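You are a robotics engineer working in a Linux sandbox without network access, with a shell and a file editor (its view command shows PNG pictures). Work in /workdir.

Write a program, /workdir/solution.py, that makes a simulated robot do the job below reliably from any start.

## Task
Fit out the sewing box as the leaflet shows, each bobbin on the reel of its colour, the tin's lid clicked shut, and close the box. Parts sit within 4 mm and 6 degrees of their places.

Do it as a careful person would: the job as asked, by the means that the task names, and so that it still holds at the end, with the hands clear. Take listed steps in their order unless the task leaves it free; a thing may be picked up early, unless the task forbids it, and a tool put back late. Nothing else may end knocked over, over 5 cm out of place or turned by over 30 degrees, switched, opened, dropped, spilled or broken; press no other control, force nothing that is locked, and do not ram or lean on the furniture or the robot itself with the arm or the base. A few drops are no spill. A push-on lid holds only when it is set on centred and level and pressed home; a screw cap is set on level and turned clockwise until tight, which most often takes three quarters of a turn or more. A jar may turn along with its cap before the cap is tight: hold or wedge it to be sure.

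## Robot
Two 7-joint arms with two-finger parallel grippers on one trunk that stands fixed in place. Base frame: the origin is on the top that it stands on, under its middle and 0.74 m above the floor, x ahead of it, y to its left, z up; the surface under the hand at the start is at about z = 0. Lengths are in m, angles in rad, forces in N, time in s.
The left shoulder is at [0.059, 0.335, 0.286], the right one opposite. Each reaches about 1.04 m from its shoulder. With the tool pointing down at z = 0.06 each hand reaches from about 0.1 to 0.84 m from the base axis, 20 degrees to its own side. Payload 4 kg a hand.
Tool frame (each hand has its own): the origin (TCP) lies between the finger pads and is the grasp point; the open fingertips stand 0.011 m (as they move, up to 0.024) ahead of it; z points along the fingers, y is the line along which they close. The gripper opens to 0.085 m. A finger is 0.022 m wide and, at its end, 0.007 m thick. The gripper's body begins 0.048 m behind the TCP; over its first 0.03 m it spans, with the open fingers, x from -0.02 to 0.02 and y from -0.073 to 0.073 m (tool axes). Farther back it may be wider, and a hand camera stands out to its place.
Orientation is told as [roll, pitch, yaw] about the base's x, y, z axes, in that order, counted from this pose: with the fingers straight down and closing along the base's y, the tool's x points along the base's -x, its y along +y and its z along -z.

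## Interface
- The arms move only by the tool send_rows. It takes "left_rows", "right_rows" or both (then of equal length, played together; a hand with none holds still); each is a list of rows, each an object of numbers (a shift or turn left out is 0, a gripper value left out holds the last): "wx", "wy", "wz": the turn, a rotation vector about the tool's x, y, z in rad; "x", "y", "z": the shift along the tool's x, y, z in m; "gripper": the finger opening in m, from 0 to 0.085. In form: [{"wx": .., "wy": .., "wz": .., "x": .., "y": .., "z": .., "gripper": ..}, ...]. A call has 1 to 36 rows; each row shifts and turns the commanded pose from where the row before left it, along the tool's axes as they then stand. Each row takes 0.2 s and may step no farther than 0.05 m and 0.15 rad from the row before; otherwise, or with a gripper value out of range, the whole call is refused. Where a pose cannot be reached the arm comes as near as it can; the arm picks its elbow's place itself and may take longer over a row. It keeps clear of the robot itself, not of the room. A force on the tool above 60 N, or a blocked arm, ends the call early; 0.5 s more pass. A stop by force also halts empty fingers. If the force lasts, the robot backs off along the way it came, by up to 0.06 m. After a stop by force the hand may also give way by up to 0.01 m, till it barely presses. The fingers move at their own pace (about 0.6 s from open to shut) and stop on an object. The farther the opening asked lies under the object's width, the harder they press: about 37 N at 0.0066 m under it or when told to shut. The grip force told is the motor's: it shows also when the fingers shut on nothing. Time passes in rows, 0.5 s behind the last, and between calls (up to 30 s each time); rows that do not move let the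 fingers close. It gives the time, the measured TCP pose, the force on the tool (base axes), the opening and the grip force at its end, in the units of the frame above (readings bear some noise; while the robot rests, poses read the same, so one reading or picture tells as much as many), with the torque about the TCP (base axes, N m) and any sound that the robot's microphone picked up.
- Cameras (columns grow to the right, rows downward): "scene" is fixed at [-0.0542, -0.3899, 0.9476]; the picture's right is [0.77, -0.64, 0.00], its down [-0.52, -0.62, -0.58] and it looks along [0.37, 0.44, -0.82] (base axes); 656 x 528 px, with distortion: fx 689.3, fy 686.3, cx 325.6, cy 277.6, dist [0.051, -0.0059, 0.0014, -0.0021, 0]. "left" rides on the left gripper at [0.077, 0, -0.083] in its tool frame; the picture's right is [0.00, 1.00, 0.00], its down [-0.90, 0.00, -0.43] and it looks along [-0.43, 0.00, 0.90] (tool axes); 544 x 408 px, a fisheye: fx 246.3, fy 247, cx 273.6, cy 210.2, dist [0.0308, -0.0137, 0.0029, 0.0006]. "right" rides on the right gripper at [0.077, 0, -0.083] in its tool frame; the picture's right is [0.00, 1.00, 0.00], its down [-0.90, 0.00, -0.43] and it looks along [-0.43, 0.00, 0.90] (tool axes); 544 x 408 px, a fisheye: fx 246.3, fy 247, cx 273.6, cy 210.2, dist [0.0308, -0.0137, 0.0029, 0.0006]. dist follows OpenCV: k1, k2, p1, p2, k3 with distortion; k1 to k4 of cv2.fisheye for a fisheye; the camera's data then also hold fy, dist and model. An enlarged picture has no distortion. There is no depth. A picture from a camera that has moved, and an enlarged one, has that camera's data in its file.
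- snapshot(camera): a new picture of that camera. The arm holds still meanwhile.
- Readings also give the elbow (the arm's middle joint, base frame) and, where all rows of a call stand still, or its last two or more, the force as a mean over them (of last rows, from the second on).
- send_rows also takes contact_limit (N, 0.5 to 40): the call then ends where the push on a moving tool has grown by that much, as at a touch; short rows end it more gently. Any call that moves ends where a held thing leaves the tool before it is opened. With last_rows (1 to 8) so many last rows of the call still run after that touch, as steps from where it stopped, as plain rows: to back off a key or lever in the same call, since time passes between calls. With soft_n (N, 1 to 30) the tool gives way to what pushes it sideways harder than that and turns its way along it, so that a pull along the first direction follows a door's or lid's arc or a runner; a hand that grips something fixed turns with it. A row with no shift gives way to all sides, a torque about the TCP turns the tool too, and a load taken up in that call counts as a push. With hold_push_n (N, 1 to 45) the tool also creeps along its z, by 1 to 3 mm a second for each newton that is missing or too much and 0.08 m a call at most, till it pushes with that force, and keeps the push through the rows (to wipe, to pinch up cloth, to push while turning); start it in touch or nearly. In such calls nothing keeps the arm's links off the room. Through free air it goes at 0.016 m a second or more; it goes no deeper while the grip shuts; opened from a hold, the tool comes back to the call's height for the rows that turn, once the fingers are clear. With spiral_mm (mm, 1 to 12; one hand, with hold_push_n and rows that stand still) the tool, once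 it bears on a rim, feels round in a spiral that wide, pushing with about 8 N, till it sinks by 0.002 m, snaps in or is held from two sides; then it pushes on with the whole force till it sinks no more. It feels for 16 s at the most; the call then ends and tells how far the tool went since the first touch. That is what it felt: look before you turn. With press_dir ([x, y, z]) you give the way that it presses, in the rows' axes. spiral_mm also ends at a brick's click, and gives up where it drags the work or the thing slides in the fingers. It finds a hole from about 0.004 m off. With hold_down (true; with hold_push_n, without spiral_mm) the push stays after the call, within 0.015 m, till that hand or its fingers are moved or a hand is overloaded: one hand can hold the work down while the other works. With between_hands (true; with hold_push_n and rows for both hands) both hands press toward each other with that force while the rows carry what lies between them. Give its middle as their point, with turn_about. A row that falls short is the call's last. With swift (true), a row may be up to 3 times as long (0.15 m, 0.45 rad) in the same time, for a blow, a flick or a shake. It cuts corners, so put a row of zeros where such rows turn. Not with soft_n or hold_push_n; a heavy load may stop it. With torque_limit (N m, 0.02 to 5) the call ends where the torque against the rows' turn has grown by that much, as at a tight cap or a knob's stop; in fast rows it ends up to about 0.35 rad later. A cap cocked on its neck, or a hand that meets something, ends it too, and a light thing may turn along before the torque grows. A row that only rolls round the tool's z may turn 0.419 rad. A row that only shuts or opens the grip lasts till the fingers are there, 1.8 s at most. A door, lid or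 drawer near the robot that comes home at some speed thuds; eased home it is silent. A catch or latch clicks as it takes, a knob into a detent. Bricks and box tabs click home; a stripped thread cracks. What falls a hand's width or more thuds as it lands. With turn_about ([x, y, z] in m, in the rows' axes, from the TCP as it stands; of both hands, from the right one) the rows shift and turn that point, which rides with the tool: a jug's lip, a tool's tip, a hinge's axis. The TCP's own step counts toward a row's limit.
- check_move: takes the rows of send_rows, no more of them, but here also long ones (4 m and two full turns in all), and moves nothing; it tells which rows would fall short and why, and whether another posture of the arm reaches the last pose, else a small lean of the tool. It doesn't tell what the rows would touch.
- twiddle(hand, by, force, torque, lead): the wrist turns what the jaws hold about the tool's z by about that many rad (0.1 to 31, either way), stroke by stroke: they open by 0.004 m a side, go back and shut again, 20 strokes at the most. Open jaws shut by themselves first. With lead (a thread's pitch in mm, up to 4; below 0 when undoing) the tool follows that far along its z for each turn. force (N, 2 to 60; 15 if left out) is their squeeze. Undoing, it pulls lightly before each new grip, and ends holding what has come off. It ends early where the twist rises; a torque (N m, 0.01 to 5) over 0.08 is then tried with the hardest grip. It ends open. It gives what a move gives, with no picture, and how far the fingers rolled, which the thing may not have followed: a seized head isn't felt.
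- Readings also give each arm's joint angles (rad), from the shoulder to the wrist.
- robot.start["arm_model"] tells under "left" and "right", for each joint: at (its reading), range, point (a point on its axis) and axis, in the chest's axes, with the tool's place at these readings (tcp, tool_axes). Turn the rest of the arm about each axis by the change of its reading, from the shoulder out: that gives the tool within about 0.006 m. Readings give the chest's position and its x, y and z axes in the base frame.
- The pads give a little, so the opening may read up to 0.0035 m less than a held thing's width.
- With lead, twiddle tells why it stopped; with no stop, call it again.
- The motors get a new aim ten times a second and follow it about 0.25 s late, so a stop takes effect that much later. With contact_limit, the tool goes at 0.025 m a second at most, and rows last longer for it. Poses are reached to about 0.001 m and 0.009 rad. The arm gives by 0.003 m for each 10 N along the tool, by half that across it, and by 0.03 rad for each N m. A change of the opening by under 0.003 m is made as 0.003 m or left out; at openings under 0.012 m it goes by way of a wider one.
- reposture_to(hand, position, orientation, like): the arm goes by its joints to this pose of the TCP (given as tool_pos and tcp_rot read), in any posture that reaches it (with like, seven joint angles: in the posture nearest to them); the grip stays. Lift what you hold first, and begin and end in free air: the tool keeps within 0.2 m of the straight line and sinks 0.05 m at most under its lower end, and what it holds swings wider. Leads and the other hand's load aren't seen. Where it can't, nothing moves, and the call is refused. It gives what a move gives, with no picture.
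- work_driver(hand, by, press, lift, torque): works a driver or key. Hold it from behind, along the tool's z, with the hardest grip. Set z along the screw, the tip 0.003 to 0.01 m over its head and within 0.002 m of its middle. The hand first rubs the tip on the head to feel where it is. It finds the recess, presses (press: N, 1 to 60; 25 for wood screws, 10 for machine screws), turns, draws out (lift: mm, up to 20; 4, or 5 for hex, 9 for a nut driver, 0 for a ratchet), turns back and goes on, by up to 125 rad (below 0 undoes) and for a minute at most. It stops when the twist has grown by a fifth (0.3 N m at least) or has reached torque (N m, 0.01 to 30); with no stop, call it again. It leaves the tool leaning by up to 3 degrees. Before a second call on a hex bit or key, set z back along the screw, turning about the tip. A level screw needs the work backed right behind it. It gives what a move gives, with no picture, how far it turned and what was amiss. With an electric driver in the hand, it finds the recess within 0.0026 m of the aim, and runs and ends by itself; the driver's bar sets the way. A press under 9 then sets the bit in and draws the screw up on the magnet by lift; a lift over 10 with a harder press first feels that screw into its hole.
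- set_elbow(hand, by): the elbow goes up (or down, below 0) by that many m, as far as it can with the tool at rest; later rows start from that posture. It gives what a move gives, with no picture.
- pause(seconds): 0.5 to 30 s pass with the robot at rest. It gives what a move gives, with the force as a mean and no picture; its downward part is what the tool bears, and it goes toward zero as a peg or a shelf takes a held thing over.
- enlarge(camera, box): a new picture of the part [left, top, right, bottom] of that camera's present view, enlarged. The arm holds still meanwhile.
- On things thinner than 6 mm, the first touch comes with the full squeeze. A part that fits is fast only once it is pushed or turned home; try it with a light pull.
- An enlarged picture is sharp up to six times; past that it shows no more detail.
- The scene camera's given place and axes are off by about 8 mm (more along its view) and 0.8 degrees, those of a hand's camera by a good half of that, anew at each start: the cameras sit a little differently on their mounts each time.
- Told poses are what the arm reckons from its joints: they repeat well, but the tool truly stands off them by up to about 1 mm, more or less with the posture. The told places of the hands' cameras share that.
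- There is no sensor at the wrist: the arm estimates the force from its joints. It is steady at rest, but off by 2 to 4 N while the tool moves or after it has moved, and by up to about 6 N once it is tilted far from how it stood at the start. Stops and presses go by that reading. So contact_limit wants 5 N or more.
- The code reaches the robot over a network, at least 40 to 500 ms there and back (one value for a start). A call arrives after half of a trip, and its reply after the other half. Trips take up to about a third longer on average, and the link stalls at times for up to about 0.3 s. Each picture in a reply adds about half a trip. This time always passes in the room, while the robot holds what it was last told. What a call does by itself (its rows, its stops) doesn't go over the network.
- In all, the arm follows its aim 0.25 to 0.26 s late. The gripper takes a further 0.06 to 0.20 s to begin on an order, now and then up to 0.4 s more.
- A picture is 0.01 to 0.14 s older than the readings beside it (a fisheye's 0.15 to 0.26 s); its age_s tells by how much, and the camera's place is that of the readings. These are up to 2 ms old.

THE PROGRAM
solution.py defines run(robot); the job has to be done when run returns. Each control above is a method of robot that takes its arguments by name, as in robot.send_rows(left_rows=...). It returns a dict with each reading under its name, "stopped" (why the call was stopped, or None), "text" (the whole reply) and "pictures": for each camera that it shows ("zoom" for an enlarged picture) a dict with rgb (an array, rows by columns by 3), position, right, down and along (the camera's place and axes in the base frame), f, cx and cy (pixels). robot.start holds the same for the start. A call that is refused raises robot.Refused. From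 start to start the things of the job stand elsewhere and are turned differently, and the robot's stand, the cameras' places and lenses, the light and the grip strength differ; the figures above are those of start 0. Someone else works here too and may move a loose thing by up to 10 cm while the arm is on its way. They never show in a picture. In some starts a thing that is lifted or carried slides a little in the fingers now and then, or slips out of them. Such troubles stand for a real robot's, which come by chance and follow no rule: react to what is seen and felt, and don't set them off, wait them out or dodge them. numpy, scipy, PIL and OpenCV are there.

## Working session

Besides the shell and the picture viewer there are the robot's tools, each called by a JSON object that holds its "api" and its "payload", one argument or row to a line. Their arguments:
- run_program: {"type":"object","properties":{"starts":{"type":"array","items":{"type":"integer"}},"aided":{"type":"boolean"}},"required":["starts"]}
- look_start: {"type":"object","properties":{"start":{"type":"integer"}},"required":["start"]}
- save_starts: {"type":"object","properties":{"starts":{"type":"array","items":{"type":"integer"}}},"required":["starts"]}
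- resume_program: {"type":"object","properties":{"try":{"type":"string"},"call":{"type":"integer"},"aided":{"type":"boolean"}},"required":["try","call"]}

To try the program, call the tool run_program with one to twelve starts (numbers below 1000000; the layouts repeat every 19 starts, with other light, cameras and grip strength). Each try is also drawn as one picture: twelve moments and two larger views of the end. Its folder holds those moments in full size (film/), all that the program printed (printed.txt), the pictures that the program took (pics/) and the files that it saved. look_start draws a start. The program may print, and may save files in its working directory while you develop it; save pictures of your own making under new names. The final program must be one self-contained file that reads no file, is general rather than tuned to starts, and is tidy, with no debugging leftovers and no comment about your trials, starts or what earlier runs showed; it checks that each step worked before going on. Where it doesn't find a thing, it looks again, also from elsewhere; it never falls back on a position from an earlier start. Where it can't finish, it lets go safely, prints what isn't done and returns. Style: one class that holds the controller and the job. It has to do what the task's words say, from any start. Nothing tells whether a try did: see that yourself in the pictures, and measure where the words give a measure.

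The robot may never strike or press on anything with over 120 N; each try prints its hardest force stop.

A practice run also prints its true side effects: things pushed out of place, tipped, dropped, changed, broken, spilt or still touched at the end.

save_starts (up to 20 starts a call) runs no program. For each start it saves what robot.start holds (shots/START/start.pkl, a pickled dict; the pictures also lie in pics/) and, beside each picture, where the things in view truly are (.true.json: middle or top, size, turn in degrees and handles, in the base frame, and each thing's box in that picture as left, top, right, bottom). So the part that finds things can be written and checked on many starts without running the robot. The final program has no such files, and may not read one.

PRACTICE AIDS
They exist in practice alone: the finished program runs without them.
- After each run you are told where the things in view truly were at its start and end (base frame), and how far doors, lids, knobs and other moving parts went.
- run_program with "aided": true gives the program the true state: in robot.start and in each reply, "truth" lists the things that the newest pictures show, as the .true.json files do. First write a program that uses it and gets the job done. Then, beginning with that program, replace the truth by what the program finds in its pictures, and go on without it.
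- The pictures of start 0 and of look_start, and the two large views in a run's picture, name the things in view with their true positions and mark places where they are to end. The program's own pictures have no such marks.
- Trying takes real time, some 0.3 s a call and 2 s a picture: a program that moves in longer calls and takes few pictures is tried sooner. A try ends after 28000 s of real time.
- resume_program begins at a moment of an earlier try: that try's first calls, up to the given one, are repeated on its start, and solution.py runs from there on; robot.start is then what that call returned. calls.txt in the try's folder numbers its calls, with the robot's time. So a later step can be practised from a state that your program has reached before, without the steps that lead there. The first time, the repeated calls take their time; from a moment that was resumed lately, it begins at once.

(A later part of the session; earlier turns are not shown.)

```bash
cd /workdir && cat parts/4_find.py
```

```text
    # Finding things

    def sample(self, view, layer, points):
        """Values of a picture's layer at points of the room; not a number outside the picture."""
        camera = inv(self.camera(view)).astype(np.float32)
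        pixels, inside = self.project(view, moved(camera, points.reshape(-1, 3).astype(np.float32)))
        column, row = np.where(inside[:, None], pixels + 0.5, 0).astype(int).T
        values = layer[row, column]
        values[~inside] = np.nan
        return values.reshape(*points.shape[:-1], *layer.shape[2:])

    def add_layers(self, views):
        """Gives each view its colours against the table's and the strength and direction of its edges."""
        table = self.grid(0.02, (0.1, 0.5), (-0.3, 0.3))
        for hand in {view.hand for view in views} - set(self.white):
            seen = [self.sample(view, view.image, table) for view in views if view.hand == hand]
            self.white[hand] = np.nanmedian(np.reshape(seen, (-1, 3)), 0)
        for view in views:
            view.tint = np.log((view.image + 0.02) / (self.white[view.hand] + 0.02)) @ np.float32(
                [[1 / 3, 1, 0], [1 / 3, -1, 1], [1 / 3, 0, -1]])
            smooth = cv2.GaussianBlur(view.tint, (0, 0), 0.8) * np.float32([1, 1.5, 1.5])
            down, across = np.gradient(smooth, axis=(0, 1))
            power = (across ** 2 + down ** 2).sum(2) + 0.025 ** 2
            view.slant = (((across + 1j * down) ** 2).sum(2) / power).astype(np.complex64)

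    @staticmethod
    def grid(step, xs=(-0.1, 0.68), ys=(-0.5, 0.8)):
        x, y = np.meshgrid(np.arange(*xs, step), np.arange(*ys, step), indexing="ij")
        return np.stack([x, y, 0 * x], -1)

    @staticmethod
    def likeness(tint, colour):
        """How well these tints agree with a colour, which may show paler or deeper."""
        hue = np.float32(colour[1:])
        depth = np.clip(tint[..., 1:] @ hue / (hue @ hue), 0.7, 1.4)
        error = norm(tint[..., 1:] - depth[..., None] * hue, axis=-1) / (0.025 + 0.2 * norm(hue))
        return 1 / (1 + (error ** 2 + ((tint[..., 0] - colour[0]) / 0.5) ** 2) ** 2 / 4)

    @staticmethod
    def agreed(values, share):
        """The value that this share of the views stays under, of those that have one; zero if under two have."""
        values = np.array(values, np.float32)
        values.sort(0)
        count = np.isfinite(values).sum(0)
        rank = np.round(share * np.maximum(count - 1, 0)).astype(int)
        return np.where(count > 1, np.take_along_axis(values, rank[None], 0)[0], 0)

    @staticmethod
    def all_round(slants, ways):
        """How well a picture's edges follow outlines that run these ways; it counts less if they do one way only."""
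        ways = ways ** 2 / (abs(ways) ** 2 + 1e-12)
        follow = -(slants * ways).real
        return follow.mean(1) - 0.8 * abs((follow * ways).mean(1) - follow.mean(1) * ways.mean(1))

    def flat_candidates(self, thing, views, taken):
        """The likeliest poses of a flat thing by its coloured face, away from the things that are taken."""
        colour, half_x, half_y, z = thing.plan
        step, blur = (1.5, 0.7) if half_x < 10 else (3.0, 5)
        cells = self.grid(step * MM) + [0, 0, z * MM]
        layers = (self.likeness(cv2.GaussianBlur(view.tint, (0, 0), blur), colour) for view in views)
        seen = self.agreed([self.sample(view, layer, cells) for view, layer in zip(views, layers)], 0.25)
        for other in taken:
            near = norm(cells[..., :2] - other.pose[:2, 3], axis=2) < 0.17
            seen[near] *= distance(other.shape.solids, moved(inv(other.pose), cells[near]) * [1, 1, 0]) > 6 * MM
        reach = int((np.hypot(half_x, half_y) + 10) / step)
        x, y = np.mgrid[-reach:reach + 1, -reach:reach + 1] * step
        scores, yaws = np.zeros((2, *seen.shape))
        for yaw in np.arange(0, np.pi, 2 * step / half_y):
            out = np.maximum(abs(x * np.cos(yaw) + y * np.sin(yaw)) - half_x,
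                             abs(y * np.cos(yaw) - x * np.sin(yaw)) - half_y)
            face, rim = out < 0, (out > 3) & (out < 9)
            score = cv2.filter2D(seen.astype(np.float32), -1, face / face.sum() - rim / rim.sum(),
                                 borderType=cv2.BORDER_CONSTANT)
            yaws[score > scores] = yaw
            scores = np.maximum(scores, score)
        found = []
        while scores.max() > 0.2 and len(found) < 4:
            cell = np.unravel_index(scores.argmax(), scores.shape)
            found.append(frame(*cells[cell][:2], 6 * MM * bool(thing.notches), yaw=yaws[cell]))
            scores[(abs(moved(inv(found[-1]), cells)[..., :2]) < MM * np.array([half_x + 8, half_y / 2])).all(2)] = 0
        return found

    def round_scores(self, thing, views, cells):
        """How well a round thing, standing at each cell, agrees with the pictures."""
        form, (top, top_radius, top_z), (side, side_radius, side_z) = thing.shape, thing.top, thing.side
        eye = np.array([0.15, 0, 0.4])
        edges = outline(form, eye)
        edges = edges[~hidden(form.solids, edges[:, :3], eye)]
        edges = edges[::len(edges) // 50 + 1]
        patches = np.vstack([circle(top_radius, top_z)[::4, :3], [[side_radius * MM, 0, side_z * MM]]])
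        points = np.vstack([edges[:, :3], patches])
        found, tops, sides = [], [], []
        for view in views:
            camera = self.camera(view)
            seen = self.project(view, moved(inv(camera), cells + [0, 0, top_z * MM]))[1]
            sight = camera[:3, 3] - cells[seen]
            facing = np.exp(1j * np.arctan2(sight[:, 1], sight[:, 0]))[:, None]
            flat = facing * (points[:, 0] + 1j * points[:, 1])
            spots = cells[seen, None] + np.stack([flat.real, flat.imag, points[:, 2] + 0 * flat.real], -1)
            flat = facing * (edges[:, 3] + 1j * edges[:, 4])
            ahead = spots[:, :len(edges)] + 1e-4 * np.stack([flat.real, flat.imag, edges[:, 5] + 0 * flat.real], -1)
            along = (self.project(view, moved(inv(camera), ahead))[0]
                     - self.project(view, moved(inv(camera), spots[:, :len(edges)]))[0]) @ [1, -1j]
            support, tint = np.full(len(cells), np.nan), np.full((len(cells), len(patches), 3), np.nan)
            support[seen] = -(self.sample(view, view.slant, spots[:, :len(edges)])
                              * along ** 2 / (abs(along) ** 2 + 1e-12)).real.mean(1)
            tint[seen] = self.sample(view, view.tint, spots[:, len(edges):])
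            tint[np.flatnonzero(seen)[norm(sight[:, :2], axis=1) < 0.4 * sight[:, 2]], -1] = np.nan
            found.append(support)
            tops.append(self.likeness(tint[:, :-1], top).mean(1))
            sides.append(self.likeness(tint[:, -1], side))
        colours = self.agreed(tops, 0.5) * (0.2 + 0.8 * self.agreed(sides, 0.7))
        return self.agreed(found, 0.5) * np.sqrt(colours)

    def add_backdrop(self, views, but=None):
        """Notes in each view how far off the known things are and how well they explain its colours."""
        known = [(TRUNK, np.eye(4), {}), *((thing.shape, thing.pose, thing.coats) for thing in self.known(but))]
        for view in views:
            camera, size, tint = self.camera(view), view.image.shape[1::-1], view.tint[2::4, 2::4]
            pixels = np.dstack(np.meshgrid(np.arange(2, size[0], 4), np.arange(2, size[1], 4)))
            rays = np.dstack([(pixels - view.centre) / view.f, np.ones(tint.shape[:2])]) @ camera[:3, :3].T
            depth, explained = np.full(tint.shape[:2], 9.0), np.zeros(tint.shape[:2])
            for form, pose, coats in [*known, (shape(gripper(view.opening)[:8] / MM), view.tool, {})]:
                eye, ways = moved(inv(pose), camera[:3, 3]), rays @ pose[:3, :3]
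                near = norm(np.cross(ways, form.middle - eye), axis=2) < form.radius * norm(ways, axis=2)
                reach = np.full(depth.shape, np.inf)
                reach[near] = meeting(form.solids, eye, ways[near])
                front = reach < depth
                depth[front] = reach[front]
                explained[front] = np.max([0 * depth[front], *(self.likeness(tint[front], colour)
                                                               for colour in coats.values())], 0)
            view.depth, view.explained = (cv2.resize(np.float32(layer), size, interpolation=cv2.INTER_NEAREST)
                                          for layer in (depth, explained))

    def clues(self, thing, views, spot):
        """For each view the colours that speak for a thing near a spot, and its edges, both sharp and smeared."""
        found = []
        for view in views:
            colours = np.dstack([self.likeness(view.tint, colour) for colour in thing.coats.values()])
            blur = 2 * MM * view.f / max(norm(self.camera(view)[:3, 3] - spot), 0.1)
            slants = [ndimage.gaussian_filter(view.slant, width) * np.float32(np.hypot(1, 0.35 * width))
                      for width in (blur / 4, blur)]
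            found.append(Record(view=view, blur=blur, slants=slants,
                                colours=np.float16(colours * (1 - 0.8 * view.explained[..., None]))))
        return found

    def scores(self, thing, clues, poses, smeared=False):
        """How well a thing in each of these poses agrees with the pictures, by its edges and by its colours."""
        form, looks = thing.shape, aspects(thing.shape)
        count = looks.along.shape[1]
        coat = np.searchsorted(list(thing.coats), looks.points[:, count:, 2] / MM + 0.1).clip(1) - 1
        sums, weights = np.zeros((2, len(poses))), np.full(len(poses), 0.7)
        for clue in clues:
            view, local = clue.view, np.float32(inv(self.camera(clue.view)) @ poses)
            middles = local[:, :3, :3] @ np.float32(form.middle) + local[:, :3, 3]
            seen = self.project(view, middles)[1]
            local, turns = local[seen], local[seen, :3, :3].transpose(0, 2, 1)
            sight = (-np.einsum("nij,nj->ni", turns, middles[seen]) @ looks.sights.T).argmax(1)
            points, along = looks.points[sight] @ turns + local[:, None, :3, 3], looks.along[sight] @ turns
            pixels, inside = self.project(view, points)
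            column, row = (np.where(inside, pixels[..., axis] + 0.5, 0).astype(int) for axis in (0, 1))
            free = inside & (points[..., 2] < view.depth[row, column] + 0.004)
            way = along[..., :2] * points[:, :count, 2:] - points[:, :count, :2] * along[..., 2:]
            way = way[..., 0] - 1j * way[..., 1]
            slant = clue.slants[int(smeared)][row[:, :count], column[:, :count]]
            colour = np.float32(clue.colours[row[:, count:], column[:, count:], coat[sight]])
            share = free.mean(1)
            means = np.array([self.all_round(slant * free[:, :count], way), (colour * free[:, count:]).mean(1)])
            sums[:, seen] += np.sqrt(means.clip(0) * share) * share
            weights[seen] += share
        return (sums / weights) ** 2

    def search(self, thing, views, cells):
        """The likeliest poses of a thing with its middle near one of the cells, each with its score.

        Random guesses (x, y, lift, pitch, slope, yaw) are bred over some rounds, apart for each spot.
        """
        form, random, tumbled = thing.shape, np.random.default_rng(0), thing is not self.box
        clues, promise = self.clues(thing, views, cells.mean(0)), []
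        for clue in clues:
            coloured = ndimage.gaussian_filter(np.float32(clue.colours).max(2), clue.blur)
            busy = ndimage.gaussian_filter(abs(clue.view.slant) ** 2, 3.5 * clue.blur)
            promise.append(self.sample(clue.view, coloured * np.minimum(busy, 0.15), cells))
        promise = self.agreed(promise, 0.3).astype(float) ** 2 + 1e-12
        spots = cells[random.choice(len(cells), 15000, p=promise / promise.sum())]
        pitch = np.pi / 2 * random.choice([0, 0, 1, -1, 1, -1, 2], len(spots)) * tumbled
        pitch += random.uniform(-0.8, 0.8, len(spots)) * (random.random(len(spots)) < 0.2 * tumbled)
        lift = (spots[:, 2] - form.middle[2]) * (random.random(len(spots)) < 0.4 * tumbled)
        guesses = np.c_[spots[:, :2], lift, pitch, 0 * pitch, random.uniform(0, 2 * np.pi, len(spots))]
        corners = form.hull[::len(form.hull) // 60 + 1] - form.middle
        for step in np.geomspace(0.006, 0.0006, 18):
            guesses[:, 2] = guesses[:, 2].clip(0)
            poses = np.tile(np.eye(4), (len(guesses), 1, 1))
            poses[:, :3, :3] = Rotation.from_euler("yxz", guesses[:, 3:]).as_matrix()
            poses[:, :3, 3] = np.c_[guesses[:, :2], guesses[:, 2] - (poses[:, 2, :3] @ corners.T).min(1)]
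            poses = poses @ frame(*-form.middle)
            edges, colours = self.scores(thing, clues, poses, step > 0.0015)
            score = (edges + 20 * step * colours) * np.sqrt(colours) * (1 - 0.1 * (guesses[:, 2] > 2 * MM))
            for spot in thing.absent:
                score[norm(guesses[:, :2] - spot[:2], axis=1) < 0.02] = 0
            score[poses[:, 2, 2] < 0.9] *= 0.6 + 0.3 * min(1, 2 * form.middle[2] / max(thing.width, MM))
            marks = np.c_[guesses[:, :2] / form.radius, poses[:, :3, 2] / 1.5, poses[:, :3, 1] / 1.5 * bool(thing.plan)]
            order, groups = np.argsort(-score), []
            while len(order) and len(groups) < (30 if step > 0.003 else 10):
                near = norm(marks[order] - marks[order[0]], axis=1) < 0.7
                groups.append(order[near][:12])
                order = order[~near]
            kept = guesses[np.concatenate(groups)]
            spread = np.r_[step, step, step * tumbled, step / form.radius * np.array(
                [tumbled * 1.5, tumbled * bool(thing.plan), 1.5])]
            young = kept[random.integers(len(kept), size=1500)]
            young += spread * random.normal(size=young.shape) * (random.random(young.shape) < 0.5)
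            guesses = np.vstack([kept, young])
        return [(score[group[0]], poses[group[0]]) for group in groups]

    def find_flat(self, thing, views, taken):
        fits = [(0.5, None)]
        for start in self.flat_candidates(thing, views, taken):
            showing = [view for view in views if len(self.visible_edges(view, thing.shape, start)) > 60]
            for turn in () if len(showing) < 2 else (0,) if thing.symmetric else (0, np.pi):
                thing.pose = start @ frame(yaw=turn)
                fits.append((self.fit(thing, showing, (0.003, 0.003, 0, 0, 0, 0.03), 0.006), thing.pose))
            if max(support for support, _ in fits) > 0.62:
                break
        thing.pose = max(fits, key=lambda fit: fit[0])[1]
        self.dbg('flat', thing.name, np.round([f[0] for f in fits[1:]], 2), thing.pose is not None and (np.round(thing.pose[:2, 3], 4), round(np.degrees(heading(thing.pose)) - 90, 1)))  #dbg

    def find_round(self, things, views):
        """Gives each round thing the place where it shows best, the plainest first; returns the doubtful ones."""
        cells = self.grid(2.5 * MM, (-0.04, 0.68)).reshape(-1, 3)
        busy = [self.sample(view, cv2.GaussianBlur(abs(view.slant) ** 2, (0, 0), 6), cells + [0, 0, 0.01])
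                for view in views]
        cells = cells[self.agreed(busy, 0.25) > 0.06]
        cells = cells[cKDTree(np.vstack([self.sheets, TRUNK.surface[TRUNK.surface[:, 2] < 0.05]])[:, :2])
                      .query(cells[:, :2], distance_upper_bound=0.02)[0] > 0.012]
        for other in self.known():
            cells = cells[distance(other.shape.solids, moved(inv(other.pose), cells + [0, 0, 0.004])) > 8 * MM]
        scores = np.zeros((len(things), len(cells)))
        for index, thing in enumerate(things):
            colour, radius, z = thing.top
            tints = (self.sample(view, view.tint, cells + [radius * MM, 0, z * MM]) for view in views)
            likely = np.flatnonzero(self.agreed([self.likeness(tint, colour) for tint in tints], 0.6) > 0.3)
            for some in np.array_split(likely, len(likely) // 2000 + 1):
                scores[index, some] = self.round_scores(thing, views, cells[some])
        doubtful = list(things)
        while scores.size and scores.max() > 0.12:
            index, cell = np.unravel_index(scores.argmax(), scores.shape)
            thing, score = things[index], scores[index, cell]
            thing.pose = frame(*cells[cell])
            self.fit(thing, views, (0.002, 0.002), 0.002)
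            scores[:, norm(cells - cells[cell], axis=1) < thing.width / 2 + 0.012] = 0
            self.dbg('round', thing.name, round(score, 2), round(scores[index].max(), 2), np.round(thing.pose[:2, 3], 4))  #dbg
            if score > max(0.3, 2 * scores[index].max() - 0.1):
                doubtful = [other for other in doubtful if other is not thing]
            scores[index] = 0
        return doubtful

    def textured_points(self, views):
        """Points of the room that two pictures agree on."""
        finder, features, points = cv2.SIFT_create(contrastThreshold=0.03), [], [np.zeros((0, 3))]
        for view in views:
            grey = view.image.mean(2)
            spots, codes = finder.detectAndCompute(np.clip(grey * 140 / np.median(grey), 0, 255).astype(np.uint8), None)
            if len(spots) > 2:
                camera = self.camera(view)
                rays = np.c_[(cv2.KeyPoint_convert(spots) - view.centre) / view.f, np.ones(len(spots))]
                rays = rays @ camera[:3, :3].T / norm(rays, axis=1, keepdims=True)
                features.append((camera[:3, 3], rays, codes / norm(codes, axis=1, keepdims=True)))
        for (eye, rays, codes), (other_eye, other_rays, other_codes) in combinations(features, 2):
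            base, unlike = other_eye - eye, 1 - codes @ other_codes.T
            if 0.02 < norm(base) < 0.45:
                best = np.partition(unlike, 1, axis=1)
                sure = best[:, 0] < 0.6 * best[:, 1]
                first, second = rays[sure], other_rays[unlike.argmin(1)[sure]]
                across = np.cross(first, second)
                sine = norm(across, axis=1) + 1e-9
                depth = (np.cross(base, second) * across).sum(1) / sine ** 2
                meet = (abs(across @ base) < 1.5 * MM * sine) & (depth > 0.1) & (sine > 0.14)
                points.append(eye + first[meet] * depth[meet, None])
        return np.vstack(points)

    def find_sheets(self, views):
        """Points that cover the leaning leaflets and the stands behind them."""
        points, found = self.textured_points(views), [np.zeros((0, 3))]
        points = points[(points[:, 2] > 0.02) & (points[:, 2] < 0.32)]
        for thing in self.known():
            points = points[distance(thing.shape.solids, moved(inv(thing.pose), points)) > 0.03]
        for _ in range(3):
            best = (0, 0, 0, 0)
            for yaw, pitch in product(np.arange(-1, 1, 0.02), np.arange(0.2, 0.8, 0.02)):
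                depths = moved(inv(frame(pitch=pitch, yaw=yaw)), points[points[:, 2] > 0.072])[:, 0]
                counts, bins = np.histogram(depths, 250, (-0.25, 1))
                best = max(best, (counts.max(), bins[counts.argmax()] + 0.0025, pitch, yaw))
            count, depth, pitch, yaw = best
            if count < 25:
                break
            plane = frame(pitch=pitch, yaw=yaw) @ frame(depth)
            local = moved(inv(plane), points)
            along = local[(abs(local[:, 0]) < 0.005) & (points[:, 2] > 0.04), 1]
            middle = np.percentile(along[abs(along - np.median(along)) < 0.28], (2, 98)).mean()
            sheet, fits = Record(shape=SHEET), []
            for shift in np.arange(-0.03, 0.031, 0.01):
                sheet.pose = plane @ frame(0, middle + shift, -plane[2, 3] / plane[2, 2])
                fits.append((self.fit(sheet, views, (0.002, 0.004, 0, 0, 0.01), 0.006, sheet.pose), sheet.pose))
            face = moved(max(fits, key=lambda fit: fit[0])[1],
                         self.grid(0.01, (0, 0.315), (-0.215, 0.22))[..., [2, 1, 0]] - [0.002, 0, 0])
            found += [face.reshape(-1, 3), face.reshape(-1, 3) * [1, 1, 0],
                      *(face[:, side] * [1, 1, share] for side in (0, -1) for share in np.arange(0.1, 1, 0.1))]
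            points = points[(abs(local[:, 0]) > 0.03) | (abs(local[:, 1] - middle) > 0.3)]
            self.dbg('sheet', count, round(pitch, 2), round(yaw, 2), np.round(face[0, [0, -1]], 3).tolist(), np.round([f[0] for f in fits], 2))  #dbg
        return np.vstack(found)

    def find_clutter(self, views):
        """Notes points of low things that are no part of the job: there no picture shows the bare table."""
        bare = [(self.likeness(view.tint, TABLE) > 0.05).astype(np.float32) for view in views]
        cells, found = self.grid(4 * MM, (-0.04, 0.68)).reshape(-1, 3), []
        for z in np.arange(0.006, 0.05, 0.008):
            seen = np.array([self.sample(view, 1 - layer, cells + [0, 0, z]) for view, layer in zip(views, bare)])
            cells = cells[(self.agreed(seen, 0.15) > 0.5) & (np.isfinite(seen).sum(0) > 3)]
            found.append(cells + [0, 0, z])
        self.clutter = np.vstack(found)
        for thing in self.known():
            self.unclutter(thing)

    def unclutter(self, thing):
        cover = cKDTree(moved(thing.pose, thing.shape.surface)[:, :2])
        self.clutter = self.clutter[cover.query(self.clutter[:, :2])[0] > 0.018]

    def study(self, views):
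        """Finds the parts and whatever else stands around; returns the parts that want a closer look."""
        for thing in self.parts:
            thing.pose = None
        for thing in self.parts:
            if thing.plan:
                self.find_flat(thing, views, self.known())
        self.racks = np.vstack([self.racks[:0], *(moved(thing.pose, RACK.surface)
                                                  for thing in self.known() if thing.notches)])
        self.sheets = self.find_sheets(views)
        doubtful = self.find_round([thing for thing in self.parts if thing.top], views)
        self.find_clutter(views)
        return doubtful + [thing for thing in self.parts if thing.plan and thing.pose is None]

    def find_box(self, views):
        self.find_flat(self.box, views, [])
        if self.box.pose is None:
            raise RuntimeError("the box is not to be seen")

    def add_gauge(self, views):
        """Adds pictures of the box, all taken while it stood in one place, to the cameras' calibration."""
        views = [view for view in views if len(self.visible_edges(view, BOX, self.box.pose)) > 150]
        self.gauge += [Record(**vars(view), box=self.box.pose, set=len(self.gauge)) for view in views]
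        for hand in {view.hand for view in views}:
            self.calibrate(hand)
```

```bash
cd /workdir && cat parts/5_move.py parts/6_plan.py
```

```text
    # Moving

    def tool(self, hand):
        return tool_at([*self.state[f"{hand}_tool_pos"], *self.state[f"{hand}_tcp_rot"]])

    def opening(self, hand):
        return self.state[f"{hand}_gripper_width"]

    def pose(self, hand):
        tool = self.tool(hand)
        return pose_of(tool, middle_yaw(hand, tool) - SIDE[hand] * self.state[f"{hand}_joint angles"][6])

    def rows(self, hand, way, length, angle):
        tools = [tool_at(pose) for pose in steps([self.aimed[hand], *way], length, angle)]
        changes = [inv(a) @ b for a, b in zip(tools, tools[1:])]
        return [dict(zip(ROW, map(float, [*change[:3, 3], *Rotation.from_matrix(change[:3, :3]).as_rotvec()])))
                for change in changes]

    def send(self, hand, rows, goal=None, **options):
        """Plays rows that lead to the goal; returns why the robot stopped, if it did.

        The arm meets its aim only roughly, so a small difference between the two counts but in part.
        """
        self.state = self.robot.send_rows(**{f"{hand}_rows": rows}, **options)
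        self.dbg('send', hand, len(rows), options)  #dbg
        self.aimed[hand] = self.pose(hand)
        self.clicked |= "snap" in self.state["text"] or "click" in self.state["text"]
        if goal is not None:
            miss = goal - self.aimed[hand]
            miss[2] *= not self.state["stopped"]
            self.aimed[hand] += 0.7 * np.clip(miss, -ROUGH, ROUGH)
        if self.held:
            self.held.thing.pose = self.tool(self.held.hand) @ self.held.grip
            if self.opening(self.held.hand) < self.held.opening / 2:
                thing, self.held = self.held.thing, None
                raise self.lose(thing, "has slipped out of the fingers")
        return self.state["stopped"]

    def move(self, hand, way, length=0.04, opening=None):
        """Follows a way through free air and comes to rest."""
        poses = steps([self.aimed[hand], *way], length, 0.13)[1:]
        for first in range(0, len(poses), 35):
            piece = poses[first:first + 35]
            rows = self.rows(hand, piece, 1, 1) + [STILL]
            if opening is not None:
                rows[0]["gripper"] = float(opening)
            if self.send(hand, rows, piece[-1]):
                raise RuntimeError(f"the {hand} arm was stopped: {self.state['stopped']}")
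            if norm(self.pose(hand)[:3] - piece[-1][:3]) > 0.012:
                raise RuntimeError(f"the {hand} arm fell short of its goal")

    def draw_back(self, hand):
        """Draws a hand back along its fingers, as far as the arm goes."""
        self.send(hand, self.rows(hand, [backed(self.aimed[hand], HOVER)], 0.015, 1) + [STILL])

    def feel(self, hand, goal, length, force=7):
        """Goes to a pose in steps of this length; returns whether it touched something on the way."""
        rows = self.rows(hand, [goal], max(length, norm((goal - self.aimed[hand])[:3]) / 34), 0.05)
        return bool(self.send(hand, rows + [STILL], goal, contact_limit=force))

    def push_down(self, hand, force):
        """Presses straight down. The arm gives outward as it does, so the press is aimed a little at its shoulder."""
        way = frame(pitch=0.22, yaw=arm(hand, self.tool(hand))[0])[:3, 2]
        self.send(hand, [STILL] * 3, self.aimed[hand] - UP, hold_push_n=force,
                  press_dir=(-way @ self.tool(hand)[:3, :3]).tolist())

    def set_fingers(self, hand, opening):
        self.send(hand, [{"gripper": float(np.clip(opening, 0, 0.085))}, STILL], self.aimed[hand])

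    def reaches(self, hand, way):
        """Asks the robot whether the arm can follow this way."""
        text = self.robot.check_move(**{f"{hand}_rows": self.rows(hand, way, 0.3, 1.0)[:36]})["text"]
        self.dbg('check', hand, text)  #dbg
        return "every row is in reach" in text

    def load(self, hand):
        return self.held if self.held and self.held.hand == hand else None

    def way_to(self, hand, goal):
        load = self.load(hand)
        way = self.route(hand, self.pose(hand), np.array(goal), self.obstacles(load and load.thing, hand), load)
        if way is None:
            raise RuntimeError(f"the {hand} hand has no clear way")
        return way

    def go(self, hand, goal, opening=None):
        """Takes a hand to a pose on a clear way; if the arm can't follow that or gets twisted, it starts afresh."""
        way = self.way_to(hand, goal)
        if self.reaches(hand, way):
            self.move(hand, way, opening=opening)
            if self.load(hand) or not self.twisted(hand):
                return
        self.stand_ready(hand)
        self.move(hand, self.way_to(hand, goal), opening=opening)

    def travel(self, hand, goal, opening=None):
        self.park(OTHER[hand])
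        self.go(hand, goal, opening)

    def parked(self, hand):
        return norm(self.pose(hand)[:3] - PARK[hand][:3]) < 0.02

    def twisted(self, hand):
        """Whether an arm has drifted far from its plain posture."""
        _, shoulder, upper_arm, _, forearm, wrist, _ = self.state[f"{hand}_joint angles"]
        return shoulder < -0.25 or abs(upper_arm) > 1.2 or abs(forearm) > 1.6 or wrist < 0

    def park(self, hand):
        """Takes an empty hand out of the way, and untwists its arm."""
        if not self.load(hand) and not self.parked(hand):
            self.go(hand, READY[hand])
            self.move(hand, [np.array(PARK[hand])])

    def stand_ready(self, hand):
        """Lifts a hand and gives its arm the plain posture, with the elbow up and the wrist unwound."""
        pose = self.aimed[hand] = self.pose(hand)
        self.send(hand, self.rows(hand, [pose + max(0, READY[hand][2] - pose[2]) * UP], 0.04, 1) + [STILL])
        goal = np.array(READY[hand])
        bearing = arm(hand, tool_at(goal))[0]
        like = [-SIDE[hand] * bearing, 0.4, 0, 1.5, 0, 1.3, np.pi - SIDE[hand] * (goal[5] - bearing)]
        self.state = self.robot.reposture_to(hand=hand, position=goal[:3].tolist(), orientation=goal[3:].tolist(),
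                                             like=[float(angle) for angle in like])
        self.aimed[hand] = self.pose(hand)
        self.dbg('send', hand, 'reposture', {})  #dbg

    # Planning

    def obstacles(self, but=None, hand=None):
        """Points that cover all that a hand must keep clear of; for a given hand also the other, if that is loaded."""
        fence, load = self.grid(0.025, (0, 0.6), (-0.8, 0.8)).reshape(-1, 3), hand and self.load(OTHER[hand])
        holder = [moved(self.tool(load.hand), surface(gripper(load.width)))] if load else []
        return np.vstack([TRUNK.surface, self.sheets, self.racks, self.clutter, *holder,
                          fence[:, [2, 1, 0]] + [0.70, 0, 0], fence[:, [1, 2, 0]] + [0, self.wall, 0],
                          *(moved(thing.pose, thing.shape.surface) for thing in self.known(but))])

    @staticmethod
    def clearance(solids, place, points, enough=0.025):
        """How far the solids keep from the points."""
        points = moved(inv(place), points)
        low, high = (solids[:, :3] - solids[:, 3:6]).min(0), (solids[:, :3] + solids[:, 3:6]).max(0)
        points = points[((points > low - enough) & (points < high + enough)).all(1)]
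        return distance(solids, points).min(initial=enough)

    def room(self, pose, points, load=None, opening=0.085):
        """How far a hand keeps from the table, and it and its load from the points."""
        tool, solids = tool_at(pose), gripper(load.width if load else opening)
        room = min(self.clearance(solids, tool, points), lowest(solids, tool) + MM)
        return min(room, self.clearance(load.thing.shape.solids, tool @ load.grip, points)) if load else room

    def route(self, hand, start, goal, points, load=None):
        """The shortest of some simple ways between two poses that is within reach and keeps clear."""
        ways = [[goal]]
        for height in (0.16, 0.24, HIGH):
            up, over = (pose + max(0, height - pose[2]) * UP for pose in (start, goal))
            twist = np.mean([pose[5] - middle_yaw(hand, tool_at(pose)) for pose in (start, goal)])
            ways += [[up, over, goal], [up, goal], [over, goal]]
            for x, y in ((0.33, 0.0), (0.38, 0.25), (0.33, 0.48), (0.28, -0.15)):
                via = np.r_[x, SIDE[hand] * y, (up + over)[2:] / 2]
                via[5] = middle_yaw(hand, tool_at(via)) + twist
                ways += [[up, via, over, goal], [via, over, goal], [up, via, goal]]
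        ways.sort(key=lambda way: norm(np.diff([start, *way], axis=0)[:, :3], axis=1).sum())
        ends = [(pose[:3], self.room(pose, points, load) - MM) for pose in (start, goal)]
        limit = max(1, strain(hand, start), strain(hand, goal)) + 0.01
        for margin in (0.024, 0.008):
            for way in ways:
                poses = steps([start, *way], 0.02, 0.15)
                if all(strain(hand, pose) < limit for pose in poses) and all(
                        self.room(pose, points, load) > min(margin, *(room + 0.05 * norm(pose[:3] - end)
                                                                      for end, room in ends)) for pose in poses):
                    return way
        return None

    @staticmethod
    def side_holds(thing, tilt, makeshift):
        """Ways to hold a thing by its sides, each with the tool's frame in the thing's.

        A tilted pad meets the thing with its lower corner. Makeshift holds, good enough to set it aside,
        may also be higher up or off the pads' middle.
        """
        tips, offsets = thing.tips, [7 * MM * (tilt > 0)]
        if makeshift and thing.shape is not LID:
            top = thing.shape.hull[:, 2].max()
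            tips, offsets = [*tips, 0.45 * top, 0.6 * top], [0, -3 * MM, 3 * MM, -7 * MM, 7 * MM]
        return [Record(width=thing.width, cost=(0.03 if makeshift else 0.15) * rank,
                       tool=frame(shift, 0, tip + 4 * MM * np.sin(tilt), pitch=sign * tilt) @ DOWN
                       @ frame(sign * offset, 0, -fingertip(thing.width)))
                for rank, (tip, offset, shift) in enumerate(product(tips, offsets, thing.shifts))
                for sign in ((1, -1) if tilt else (1,))]

    @staticmethod
    def end_holds(thing):
        """Ways to hold a thing that lies on its side by its top and its bottom."""
        length, height = thing.shape.hull[:, 1:].max(0)
        offsets = length * np.array([0.6, -0.6, 0.8, -0.8] if thing.plan else [0, 0.35, -0.35])
        depth = min(5 * MM, thing.width / 2 - MM)
        return [Record(width=height, cost=0.05 * rank,
                       tool=frame(z=height / 2, roll=roll) @ frame(offset, 0, depth - fingertip(height)))
                for rank, offset in enumerate(offsets) for roll in (np.pi / 2, -np.pi / 2)]

    def stances(self, thing, place, hold, points, spare):
        """For each hand the turns about the thing's axis at which it can take this hold there, best first."""
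        found, solids = {hand: [] for hand in SIDE}, gripper(hold.width + spare)
        points = points[norm(points[:, :2] - place[:2, 3], axis=1) < 0.45 + points[:, 2]]
        middle = moved(place, thing.shape.middle)
        around = cKDTree(points[norm(points - middle, axis=1) < 0.12])
        turns = np.pi * (np.array([0.5, -0.5]) if thing.plan else np.arange(24) / 12)
        for turn in turns - np.pi / 2 * (thing.shape is RAIL and lean(thing.pose) > 1):
            tool = place @ frame(yaw=turn) @ hold.tool
            bottom, askew = lowest(solids, tool), abs(tool[2, 1]) > 0.55 + 0.2 * bool(thing.plan)
            if askew or bottom < 0.8 * MM or lowest(solids[-4:], tool) < 5 * MM:
                continue
            near = points[points[:, 2] > bottom - 3 * MM]
            room = min(self.clearance(solids[:-2], tool, near, 0.012), self.clearance(solids[-2:], tool, near) - 0.004)
            sight = np.linspace(middle, moved(tool, self.mount["left"][:3, 3]), 30)[6:]
            blind = not thing.plan and around.query(sight)[0].min() < 5 * MM
            for hand in SIDE if room > MM else ():
                pose = pose_of(tool, middle_yaw(hand, tool))
                effort = max(strain(hand, pose), strain(hand, backed(pose, HOVER)))
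                if effort < 1:
                    again = sum(norm(pose - other) < 0.4 for other in thing.tried)
                    found[hand].append(Record(turn=turn, pose=pose, cost=effort ** 2 + 4 * MM / room + again + blind
                                              + 1.5 * abs(pose[3:5]).sum()))
        return {hand: sorted(options, key=lambda option: option.cost) for hand, options in found.items()}

    def options(self, thing, targets, holds, hands):
        """Ways to take a thing to one of the targets with one of the holds, each with its cost."""
        here, there, found = self.obstacles(thing, hands[0]), self.obstacles(thing), []
        yaws = {hand: self.pose(hand)[5] for hand in hands}
        for hold in holds:
            picks = self.stances(thing, thing.pose, hold, here, SPARE)
            for index, target in enumerate(targets) if any(picks[hand] for hand in hands) else ():
                puts = self.stances(thing, target, hold, there, RELEASE)
                for hand in hands:
                    cost = hold.cost + 0.05 * index + 0.1 * self.parked(hand)
                    found += [Record(hand=hand, hold=frame(yaw=put.turn) @ hold.tool, width=hold.width, target=target,
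                                     spin=pick.turn - put.turn, pick=pick.pose, put=put.pose,
                                     cost=cost + pick.cost + put.cost
                                     + 0.04 * abs(pick.pose[5] - [put.pose[5], yaws[hand]]).sum())
                              for pick, put in product(picks[hand][:6], puts[hand][:6])
                              if thing.symmetric or pick.turn == put.turn]
        return found

    @staticmethod
    def above(pose, target):
        """The pose that holds a thing over its target, clear of all that the box holds."""
        return pose + max(0.03, 0.105 - target[2, 3]) * UP

    def workable(self, thing, plan):
        """Whether the whole way of a plan is clear and within the arm's reach."""
        hand, load = plan.hand, Record(thing=thing, grip=inv(plan.hold), width=plan.width)
        points, hover, leave = self.obstacles(thing), backed(plan.pick, HOVER), backed(plan.put, HOVER)
        trunk = [self.clearance(thing.shape.solids, frame(z=z) @ thing.pose, TRUNK.surface) for z in (0, LIFT)]
        overhung = trunk[1] < min(0.012, trunk[0] - 0.003)
        plan.lift = [0.025 * UP, LIFT * UP + [0.06 * overhung, 0, 0, 0, 0, 0]]
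        out, over = [plan.pick + step for step in plan.lift], self.above(plan.put, plan.target)
        sweeps = (([hover, plan.pick], None, SPARE), (out, load, 0), ([over, plan.put], None, 0),
                  ([plan.put, leave], None, RELEASE))
        room = self.room(plan.pick, points, load)
        if any(self.room(pose, points, carried, plan.width + spare) < min(MM, room - MM if carried else 1)
               for way, carried, spare in sweeps for pose in steps(way, 0.015, 1)):
            self.dbg('sweep', [round(1000 * min(self.room(pose, points, carried, plan.width + spare) for pose in steps(way, 0.015, 1))) for way, carried, spare in sweeps])  #dbg
            return False
        there = self.route(hand, self.pose(hand), hover, self.obstacles(None, hand))
        across = there and self.route(hand, out[-1], over, points, load)
        self.dbg('routes', there and len(there), across and len(across))  #dbg
        if not across:
            return False
        self.park(OTHER[hand])
        return self.reaches(hand, [*there, plan.pick] + [*out, *across, plan.put, leave] * (not self.held))

    def plan(self, thing, targets, makeshift=False, hands=tuple(SIDE)):
        """The best way to take a thing to one of the targets, with as little tilt as will do, or None."""
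        found, slopes = [], np.array([lean(thing.pose), lean(targets[0])]) * (not thing.notches)
        tilts = [tilt for tilt in np.arange(0, np.pi, 0.25 - 0.1 * makeshift)
                 if abs(tilt - slopes).max() < 0.8 + 0.4 * makeshift and not (makeshift and thing.notches)]
        tilts.sort(key=lambda tilt: abs(tilt - slopes.mean()))
        families = [self.side_holds(thing, tilt, makeshift) for tilt in tilts]
        if lean(targets[0]) > 0.7 and (thing.top or thing.notches):
            families.append(self.end_holds(thing))
        for index, holds in enumerate(families):
            found, failed = sorted(found + self.options(thing, targets, holds, hands), key=lambda plan: plan.cost), []
            for plan in found:
                if plan.cost > 3 + index + 1.5 * np.ptp(slopes) and holds is not families[-1] or len(failed) > 7:
                    break
                if not any(other.hand == plan.hand and norm(other.pick - plan.pick) + norm(other.put - plan.put) < 0.2
                           for other in failed):
                    self.dbg('plan', thing.name, plan.hand, np.round(plan.pick, 3), np.round(plan.put, 3), round(plan.cost, 2))  #dbg
                    if self.workable(thing, plan):
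                        return plan
                    failed.append(plan)
                    plan.cost = np.inf
            found = [plan for plan in found if plan.cost < np.inf]
        return None

    @staticmethod
    def meetings(thing, hand):
        """Poses in which a hand can hold out a divider: a face looks up to it, the top edge up to the other hand."""
        spots, turns, faces = ((0.44, 0.15), (0.37, 0.17)), (0, 0.4, -0.4), (np.pi / 2, -np.pi / 2)
        return [frame(x, 0, z, SIDE[hand] * np.pi / 4, yaw=turn) @ frame(yaw=face) @ frame(*-thing.shape.middle)
                for (x, z), turn, face in product(spots, turns, faces)]

    def free_spots(self, thing, slope):
        """Poses on the table, leaning by slope, in which a thing can be left for a while; the roomiest first."""
        form, tree = thing.shape, cKDTree(self.obstacles(thing)[:, :2])
        cells = self.grid(0.02, (0.2, 0.5), (-0.25, 0.5)).reshape(-1, 3)
        drop, found = 2 * MM * (lean(thing.pose) > UPRIGHT), []
        cells = cells if drop else cells[norm(cells[:, :2] - thing.pose[:2, 3], axis=1) > 0.06]
        for yaw in np.arange(8) * np.pi / 4 if thing.plan or slope else (0,):
            pose = frame(z=drop) @ grounded(form, frame(pitch=slope, yaw=yaw) @ frame(*-form.middle))
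            cover = moved(pose, form.surface[::len(form.surface) // 150 + 1])
            room = tree.query((cells[:, None] + cover)[..., :2], distance_upper_bound=0.07)[0].min(1).clip(0, 0.07)
            found += [(0.1 * norm(cell - [0.33, 0, 0]) - free, frame(*cell) @ pose)
                      for cell, free in zip(cells, room) if free > 0.008]
        spots = []
        for _, spot in sorted(found, key=lambda option: option[0]):
            if all(norm(spot[:2, 3] - other[:2, 3]) / 0.08 + norm(spot[:3, 1] - other[:3, 1]) > 1 for other in spots):
                spots.append(spot)
        return spots[:6]
```

```bash
cd /workdir && cat dev/off.py && echo ---- && cat dev/t58.py && echo ---- && cat dev/t54.py && echo ---- && cat dev/t63.py && echo ---- && cat dev/sub.py
```

```text
"""offline harness: builds the class from parts and loads saved survey pictures"""
import pickle,glob,json,os,sys,time
import numpy as np, cv2
W='/workdir/'
def source():
    s=''
    for f in sorted(glob.glob(W+'parts/*.py')):
        t=open(f).read()
        if os.path.basename(f).startswith('3_') and 'class SewingBox' not in s: s+='class SewingBox:\n'
        s+=t
    return s
exec(compile(source(),'core','exec'))
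MOUNT=frame(0.077,0,-0.083); c,s_=0.9022,0.4314; MOUNT[:3,:3]=Rotation.from_matrix(np.array([[0,1,0],[-c,0,-s_],[-s_,0,c]]).T).as_matrix()
def blank():
    b=SewingBox.__new__(SewingBox); b.mount={h:MOUNT for h in SIDE}; b.correction={h:np.eye(4) for h in SIDE}; b.opening=lambda h:0.085; b.box,b.parts=leaflet(); b.white,b.gauge={},[]; b.sheets=b.racks=b.clutter=np.zeros((0,3)); b.held=None; b.dbg=lambda k,*a:(k!='fit') and print(k,*a); return b
def loadv(b,path,hand=None):
    p=pickle.load(open(path,'rb')); n=os.path.basename(path)[:-4]; v=b.make_view(hand or ('left' if n[0]=='l' else 'right'),p); v.name=n; v.rgb=p['rgb']; return v
def survey(b,run): return [loadv(b,f) for f in sorted(glob.glob(W+f'runs/{run}/[lr][0-9][ab].pkl'))]
def truth(n):
    out={}
    for f in glob.glob(W+f'shots/{n%19}/pics/*.true.json'):
        t=json.load(open(f)); 
        for o in (t if isinstance(t,list) else t.get('things',t)): out[(o['name'],tuple(o['centre']))]=o
    return list(out.values())
def overlay(b,v,items,crop=None,size=400):
    im=v.rgb if hasattr(v,'rgb') else (v.image*255).astype(np.uint8); pts=[]
    for form,pose,others in items:
        e=b.visible_edges(v,form,pose,others); pts.append(b.project(v,moved(inv(b.camera(v))@pose,e[:,:3]))[0])
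    pts=np.vstack(pts)
    if crop and len(pts): lo,hi=pts.min(0)-crop,pts.max(0)+crop
    else: lo,hi=np.zeros(2),np.array(im.shape[1::-1],float)
    s=size/max(hi-lo); o=cv2.warpAffine(im,np.array([[s,0,-lo[0]*s],[0,s,-lo[1]*s]]),(size,size),flags=cv2.INTER_CUBIC)
    o=np.clip(o*(200/max(np.percentile(o,95),60)),0,255).astype(np.uint8)
    for u in (pts-lo)*s: cv2.circle(o,(int(u[0]*16),int(u[1]*16)),12,(0,255,255),-1,cv2.LINE_AA,4)
    return np.ascontiguousarray(o[::-1,::-1])
def label(im,t): cv2.putText(im,t,(3,13),cv2.FONT_HERSHEY_SIMPLEX,0.42,(255,255,0),1,cv2.LINE_AA); return im
def sheet(ims,cols=4,out='/tmp/a.png'):
    h=max(i.shape[0] for i in ims);w=max(i.shape[1] for i in ims);S=np.zeros((h*((len(ims)+cols-1)//cols),w*cols,3),np.uint8)
    for k,i in enumerate(ims): S[k//cols*h:k//cols*h+i.shape[0],k%cols*w:k%cols*w+i.shape[1]]=i
    cv2.imwrite(out,S[...,::-1])
def loadsurvey(run,k=0):
    V,m=pickle.load(open(W+f'runs/{run}/survey{k}.pkl','rb'))
    for i,v in enumerate(V): v.image=cv2.imdecode(v.jpg,1).astype(np.float32)/255; v.name=str(i)
    return V
def loadstate(run,k=0):
    b=blank(); f=sorted(glob.glob(W+f'runs/{run}/state_*.pkl'))[k]; b.__dict__.update(pickle.load(open(f,'rb')))
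    for t,u in zip([b.box,*b.parts],[leaflet()[0],*leaflet()[1]]): t.__dict__.update({k:v for k,v in vars(u).items() if k not in('pose','done','base','last','tried') or k not in vars(t)})
    return b
def loadpic(b,run,n,hand,opening=0.085):
    from PIL import Image
    p=json.load(open(W+f'runs/{run}/pics/{n:03d}_zoom.json')); p['rgb']=np.array(Image.open(W+f'runs/{run}/pics/{n:03d}_zoom.png').convert('RGB'))
    p={k:(np.array(v) if isinstance(v,list) else v) for k,v in p.items()}
    v=b.make_view(hand,p); v.opening=opening; v.name=str(n); return v
----
exec(open('/workdir/dev/off.py').read())
run='027_start48'
fs=sorted(glob.glob(W+f'runs/{run}/state_*.pkl')); ts=[float(f.split('_')[-1][:-4]) for f in fs]
b=loadstate(run,int(np.argmin(abs(np.array(ts)-1438)))); V=loadsurvey(run,19); b.add_layers(V)
t=[p for p in b.parts if p.name=='thimble'][0]
res=[]
for x in (-58,-54,-50):
  for yaw in (-0.2,0,0.2):
    t.pose=b.box.pose@frame(x*MM,-21*MM,17.3*MM,yaw=-np.pi/2+yaw)@frame(pitch=np.pi/2+0.08)@frame(*-t.shape.middle)
    s=b.fit(t,V,LOOSE,0.003); res.append((s,t.pose))
s,t.pose=max(res,key=lambda r:r[0]); print(np.round([r[0] for r in res],2), moved(inv(b.box.pose)@t.pose,t.shape.middle), lean(t.pose))
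np.save('/tmp/thimble48.npy',t.pose)
ims=[overlay(b,v,[(t.shape,t.pose,b.known(t))],30,300) for v in V[::2]]
sheet(ims,4)
b.add_backdrop(V,t)
looks=aspects(t.shape)
for v in V[::2]:
    eye=moved(inv(t.pose),b.camera(v)[:3,3])-t.shape.middle; k=(looks.sights@eye).argmax()
    p=moved(t.pose,looks.points[k,48:]); ti=b.sample(v,v.tint,p); ex=b.sample(v,v.explained,p)
    print(np.round(np.nanpercentile(ti,[15,50,85],axis=0).T,2).tolist(), np.nanmean(ex).round(2), np.nanmean(b.likeness(ti,STEEL)).round(2))
print(b.scores(t,b.clues(t,V,t.pose[:3,3]),t.pose[None]))
----
import sys; sys.path.insert(0,'dev')
from off import *
# rank of the true place in a whole-table search, and margins of the round finder
for run in sys.argv[2:]:
    b=loadstate(run,0); b.dbg=lambda *a:None; V=loadsurvey(run,0); b.add_layers(V); out=[]
    for name in sys.argv[1].split(','):
        t=[p for p in b.parts if p.name==name][0]
        true=t.pose if t.pose is not None else (frame(0.166,-0.062) if name=='thimble' else None)
        if true is None: continue
        t.pose=None; t.absent=[]
        cells=b.grid(4*MM).reshape(-1,3); cells=cells[cKDTree(b.sheets[:,:2]).query(cells[:,:2],distance_upper_bound=0.01)[0]>0.008]
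        b.add_backdrop(V,t); cells=np.vstack([cells+[0,0,z] for z in (0.006,0.02,0.04,0.06)])
        G=b.search(t,V,cells); d=[norm((moved(g,t.shape.middle)-true[:3,3])[:2])<0.015 for s,g in G]
        good=max([0]+[s for (s,g),k in zip(G,d) if k]); bad=max([(0,None)]+[(s,g) for (s,g),k in zip(G,d) if not k],key=lambda x:x[0])
        out.append(f'{name[:8]} {good:.2f}/{bad[0]:.2f}'+(str(np.round(bad[1][:2,3],2)) if bad[0]>0.8*good else ''))
        t.pose=true
    print(run,*out,flush=True)
----
# share of in-box resting poses from which a dropped part can be taken
exec(open('/workdir/dev/t40.py').read().split("if __name__")[0])
import itertools
def inbox(b,t,lying,spot,sig):
    others=[o for o in b.known(t) if o is b.box or o.done]
    for _ in range(4000):
        xy=spot+rng.normal(0,sig,2); q=moved(inv(b.box.pose),np.r_[xy,0])
        if abs(q[0])>0.078 or abs(q[1])>0.118: continue
        p=grounded(t.shape,frame(*xy,yaw=rng.uniform(0,6.3))@frame(pitch=np.pi/2*lying)@frame(*-t.shape.middle))
        p=frame(z=(14.8 if q[0]>0.012 else 8.4)*MM)@p
        pts=moved(p,t.shape.surface)
        if all(distance(o.shape.solids,moved(inv(o.pose),pts)).min()>-0.0001 for o in others) and b.clearance(t.shape.solids,p,np.vstack([moved(o.pose,o.shape.surface) for o in others]))>-0.0005: return p
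if __name__=='__main__':
  N=int(sys.argv[3]); out=[]
  b=setup(sys.argv[2]); b.parked=lambda h:True; b.wall=getattr(b,'wall',0.7)
  for t in b.parts:
    if t.name in sys.argv[4].split(','):
        for k in range(N):
            t.pose=inbox(b,t,k%4>0,b.home(t)[:2,3],0.03); t0=time.time()
            if t.pose is None: print(t.name,'no pose'); continue
            b.settle(t); m=b.move_on(t) or b.move_neighbour(t); l=inv(b.box.pose)@t.pose
            print(t.name,moved(l,t.shape.middle)*1000//1,'axis',l[:3,2],m and (m[0].name,m[2].__name__,m[1].hand[0],round(m[1].cost,1),round(m[1].width*1000)),f'{time.time()-t0:.0f}s',flush=True)
    t.pose=b.home(t); t.done=True
----
def sub(f,a,b,all=False):
    f='/workdir/parts/'+[n for n in __import__('os').listdir('/workdir/parts') if n.startswith(str(f))][0]
    s=open(f).read(); assert s.count(a)==1 or (all and a in s),(f,s.count(a),a); open(f,'w').write(s.replace(a,b))
```

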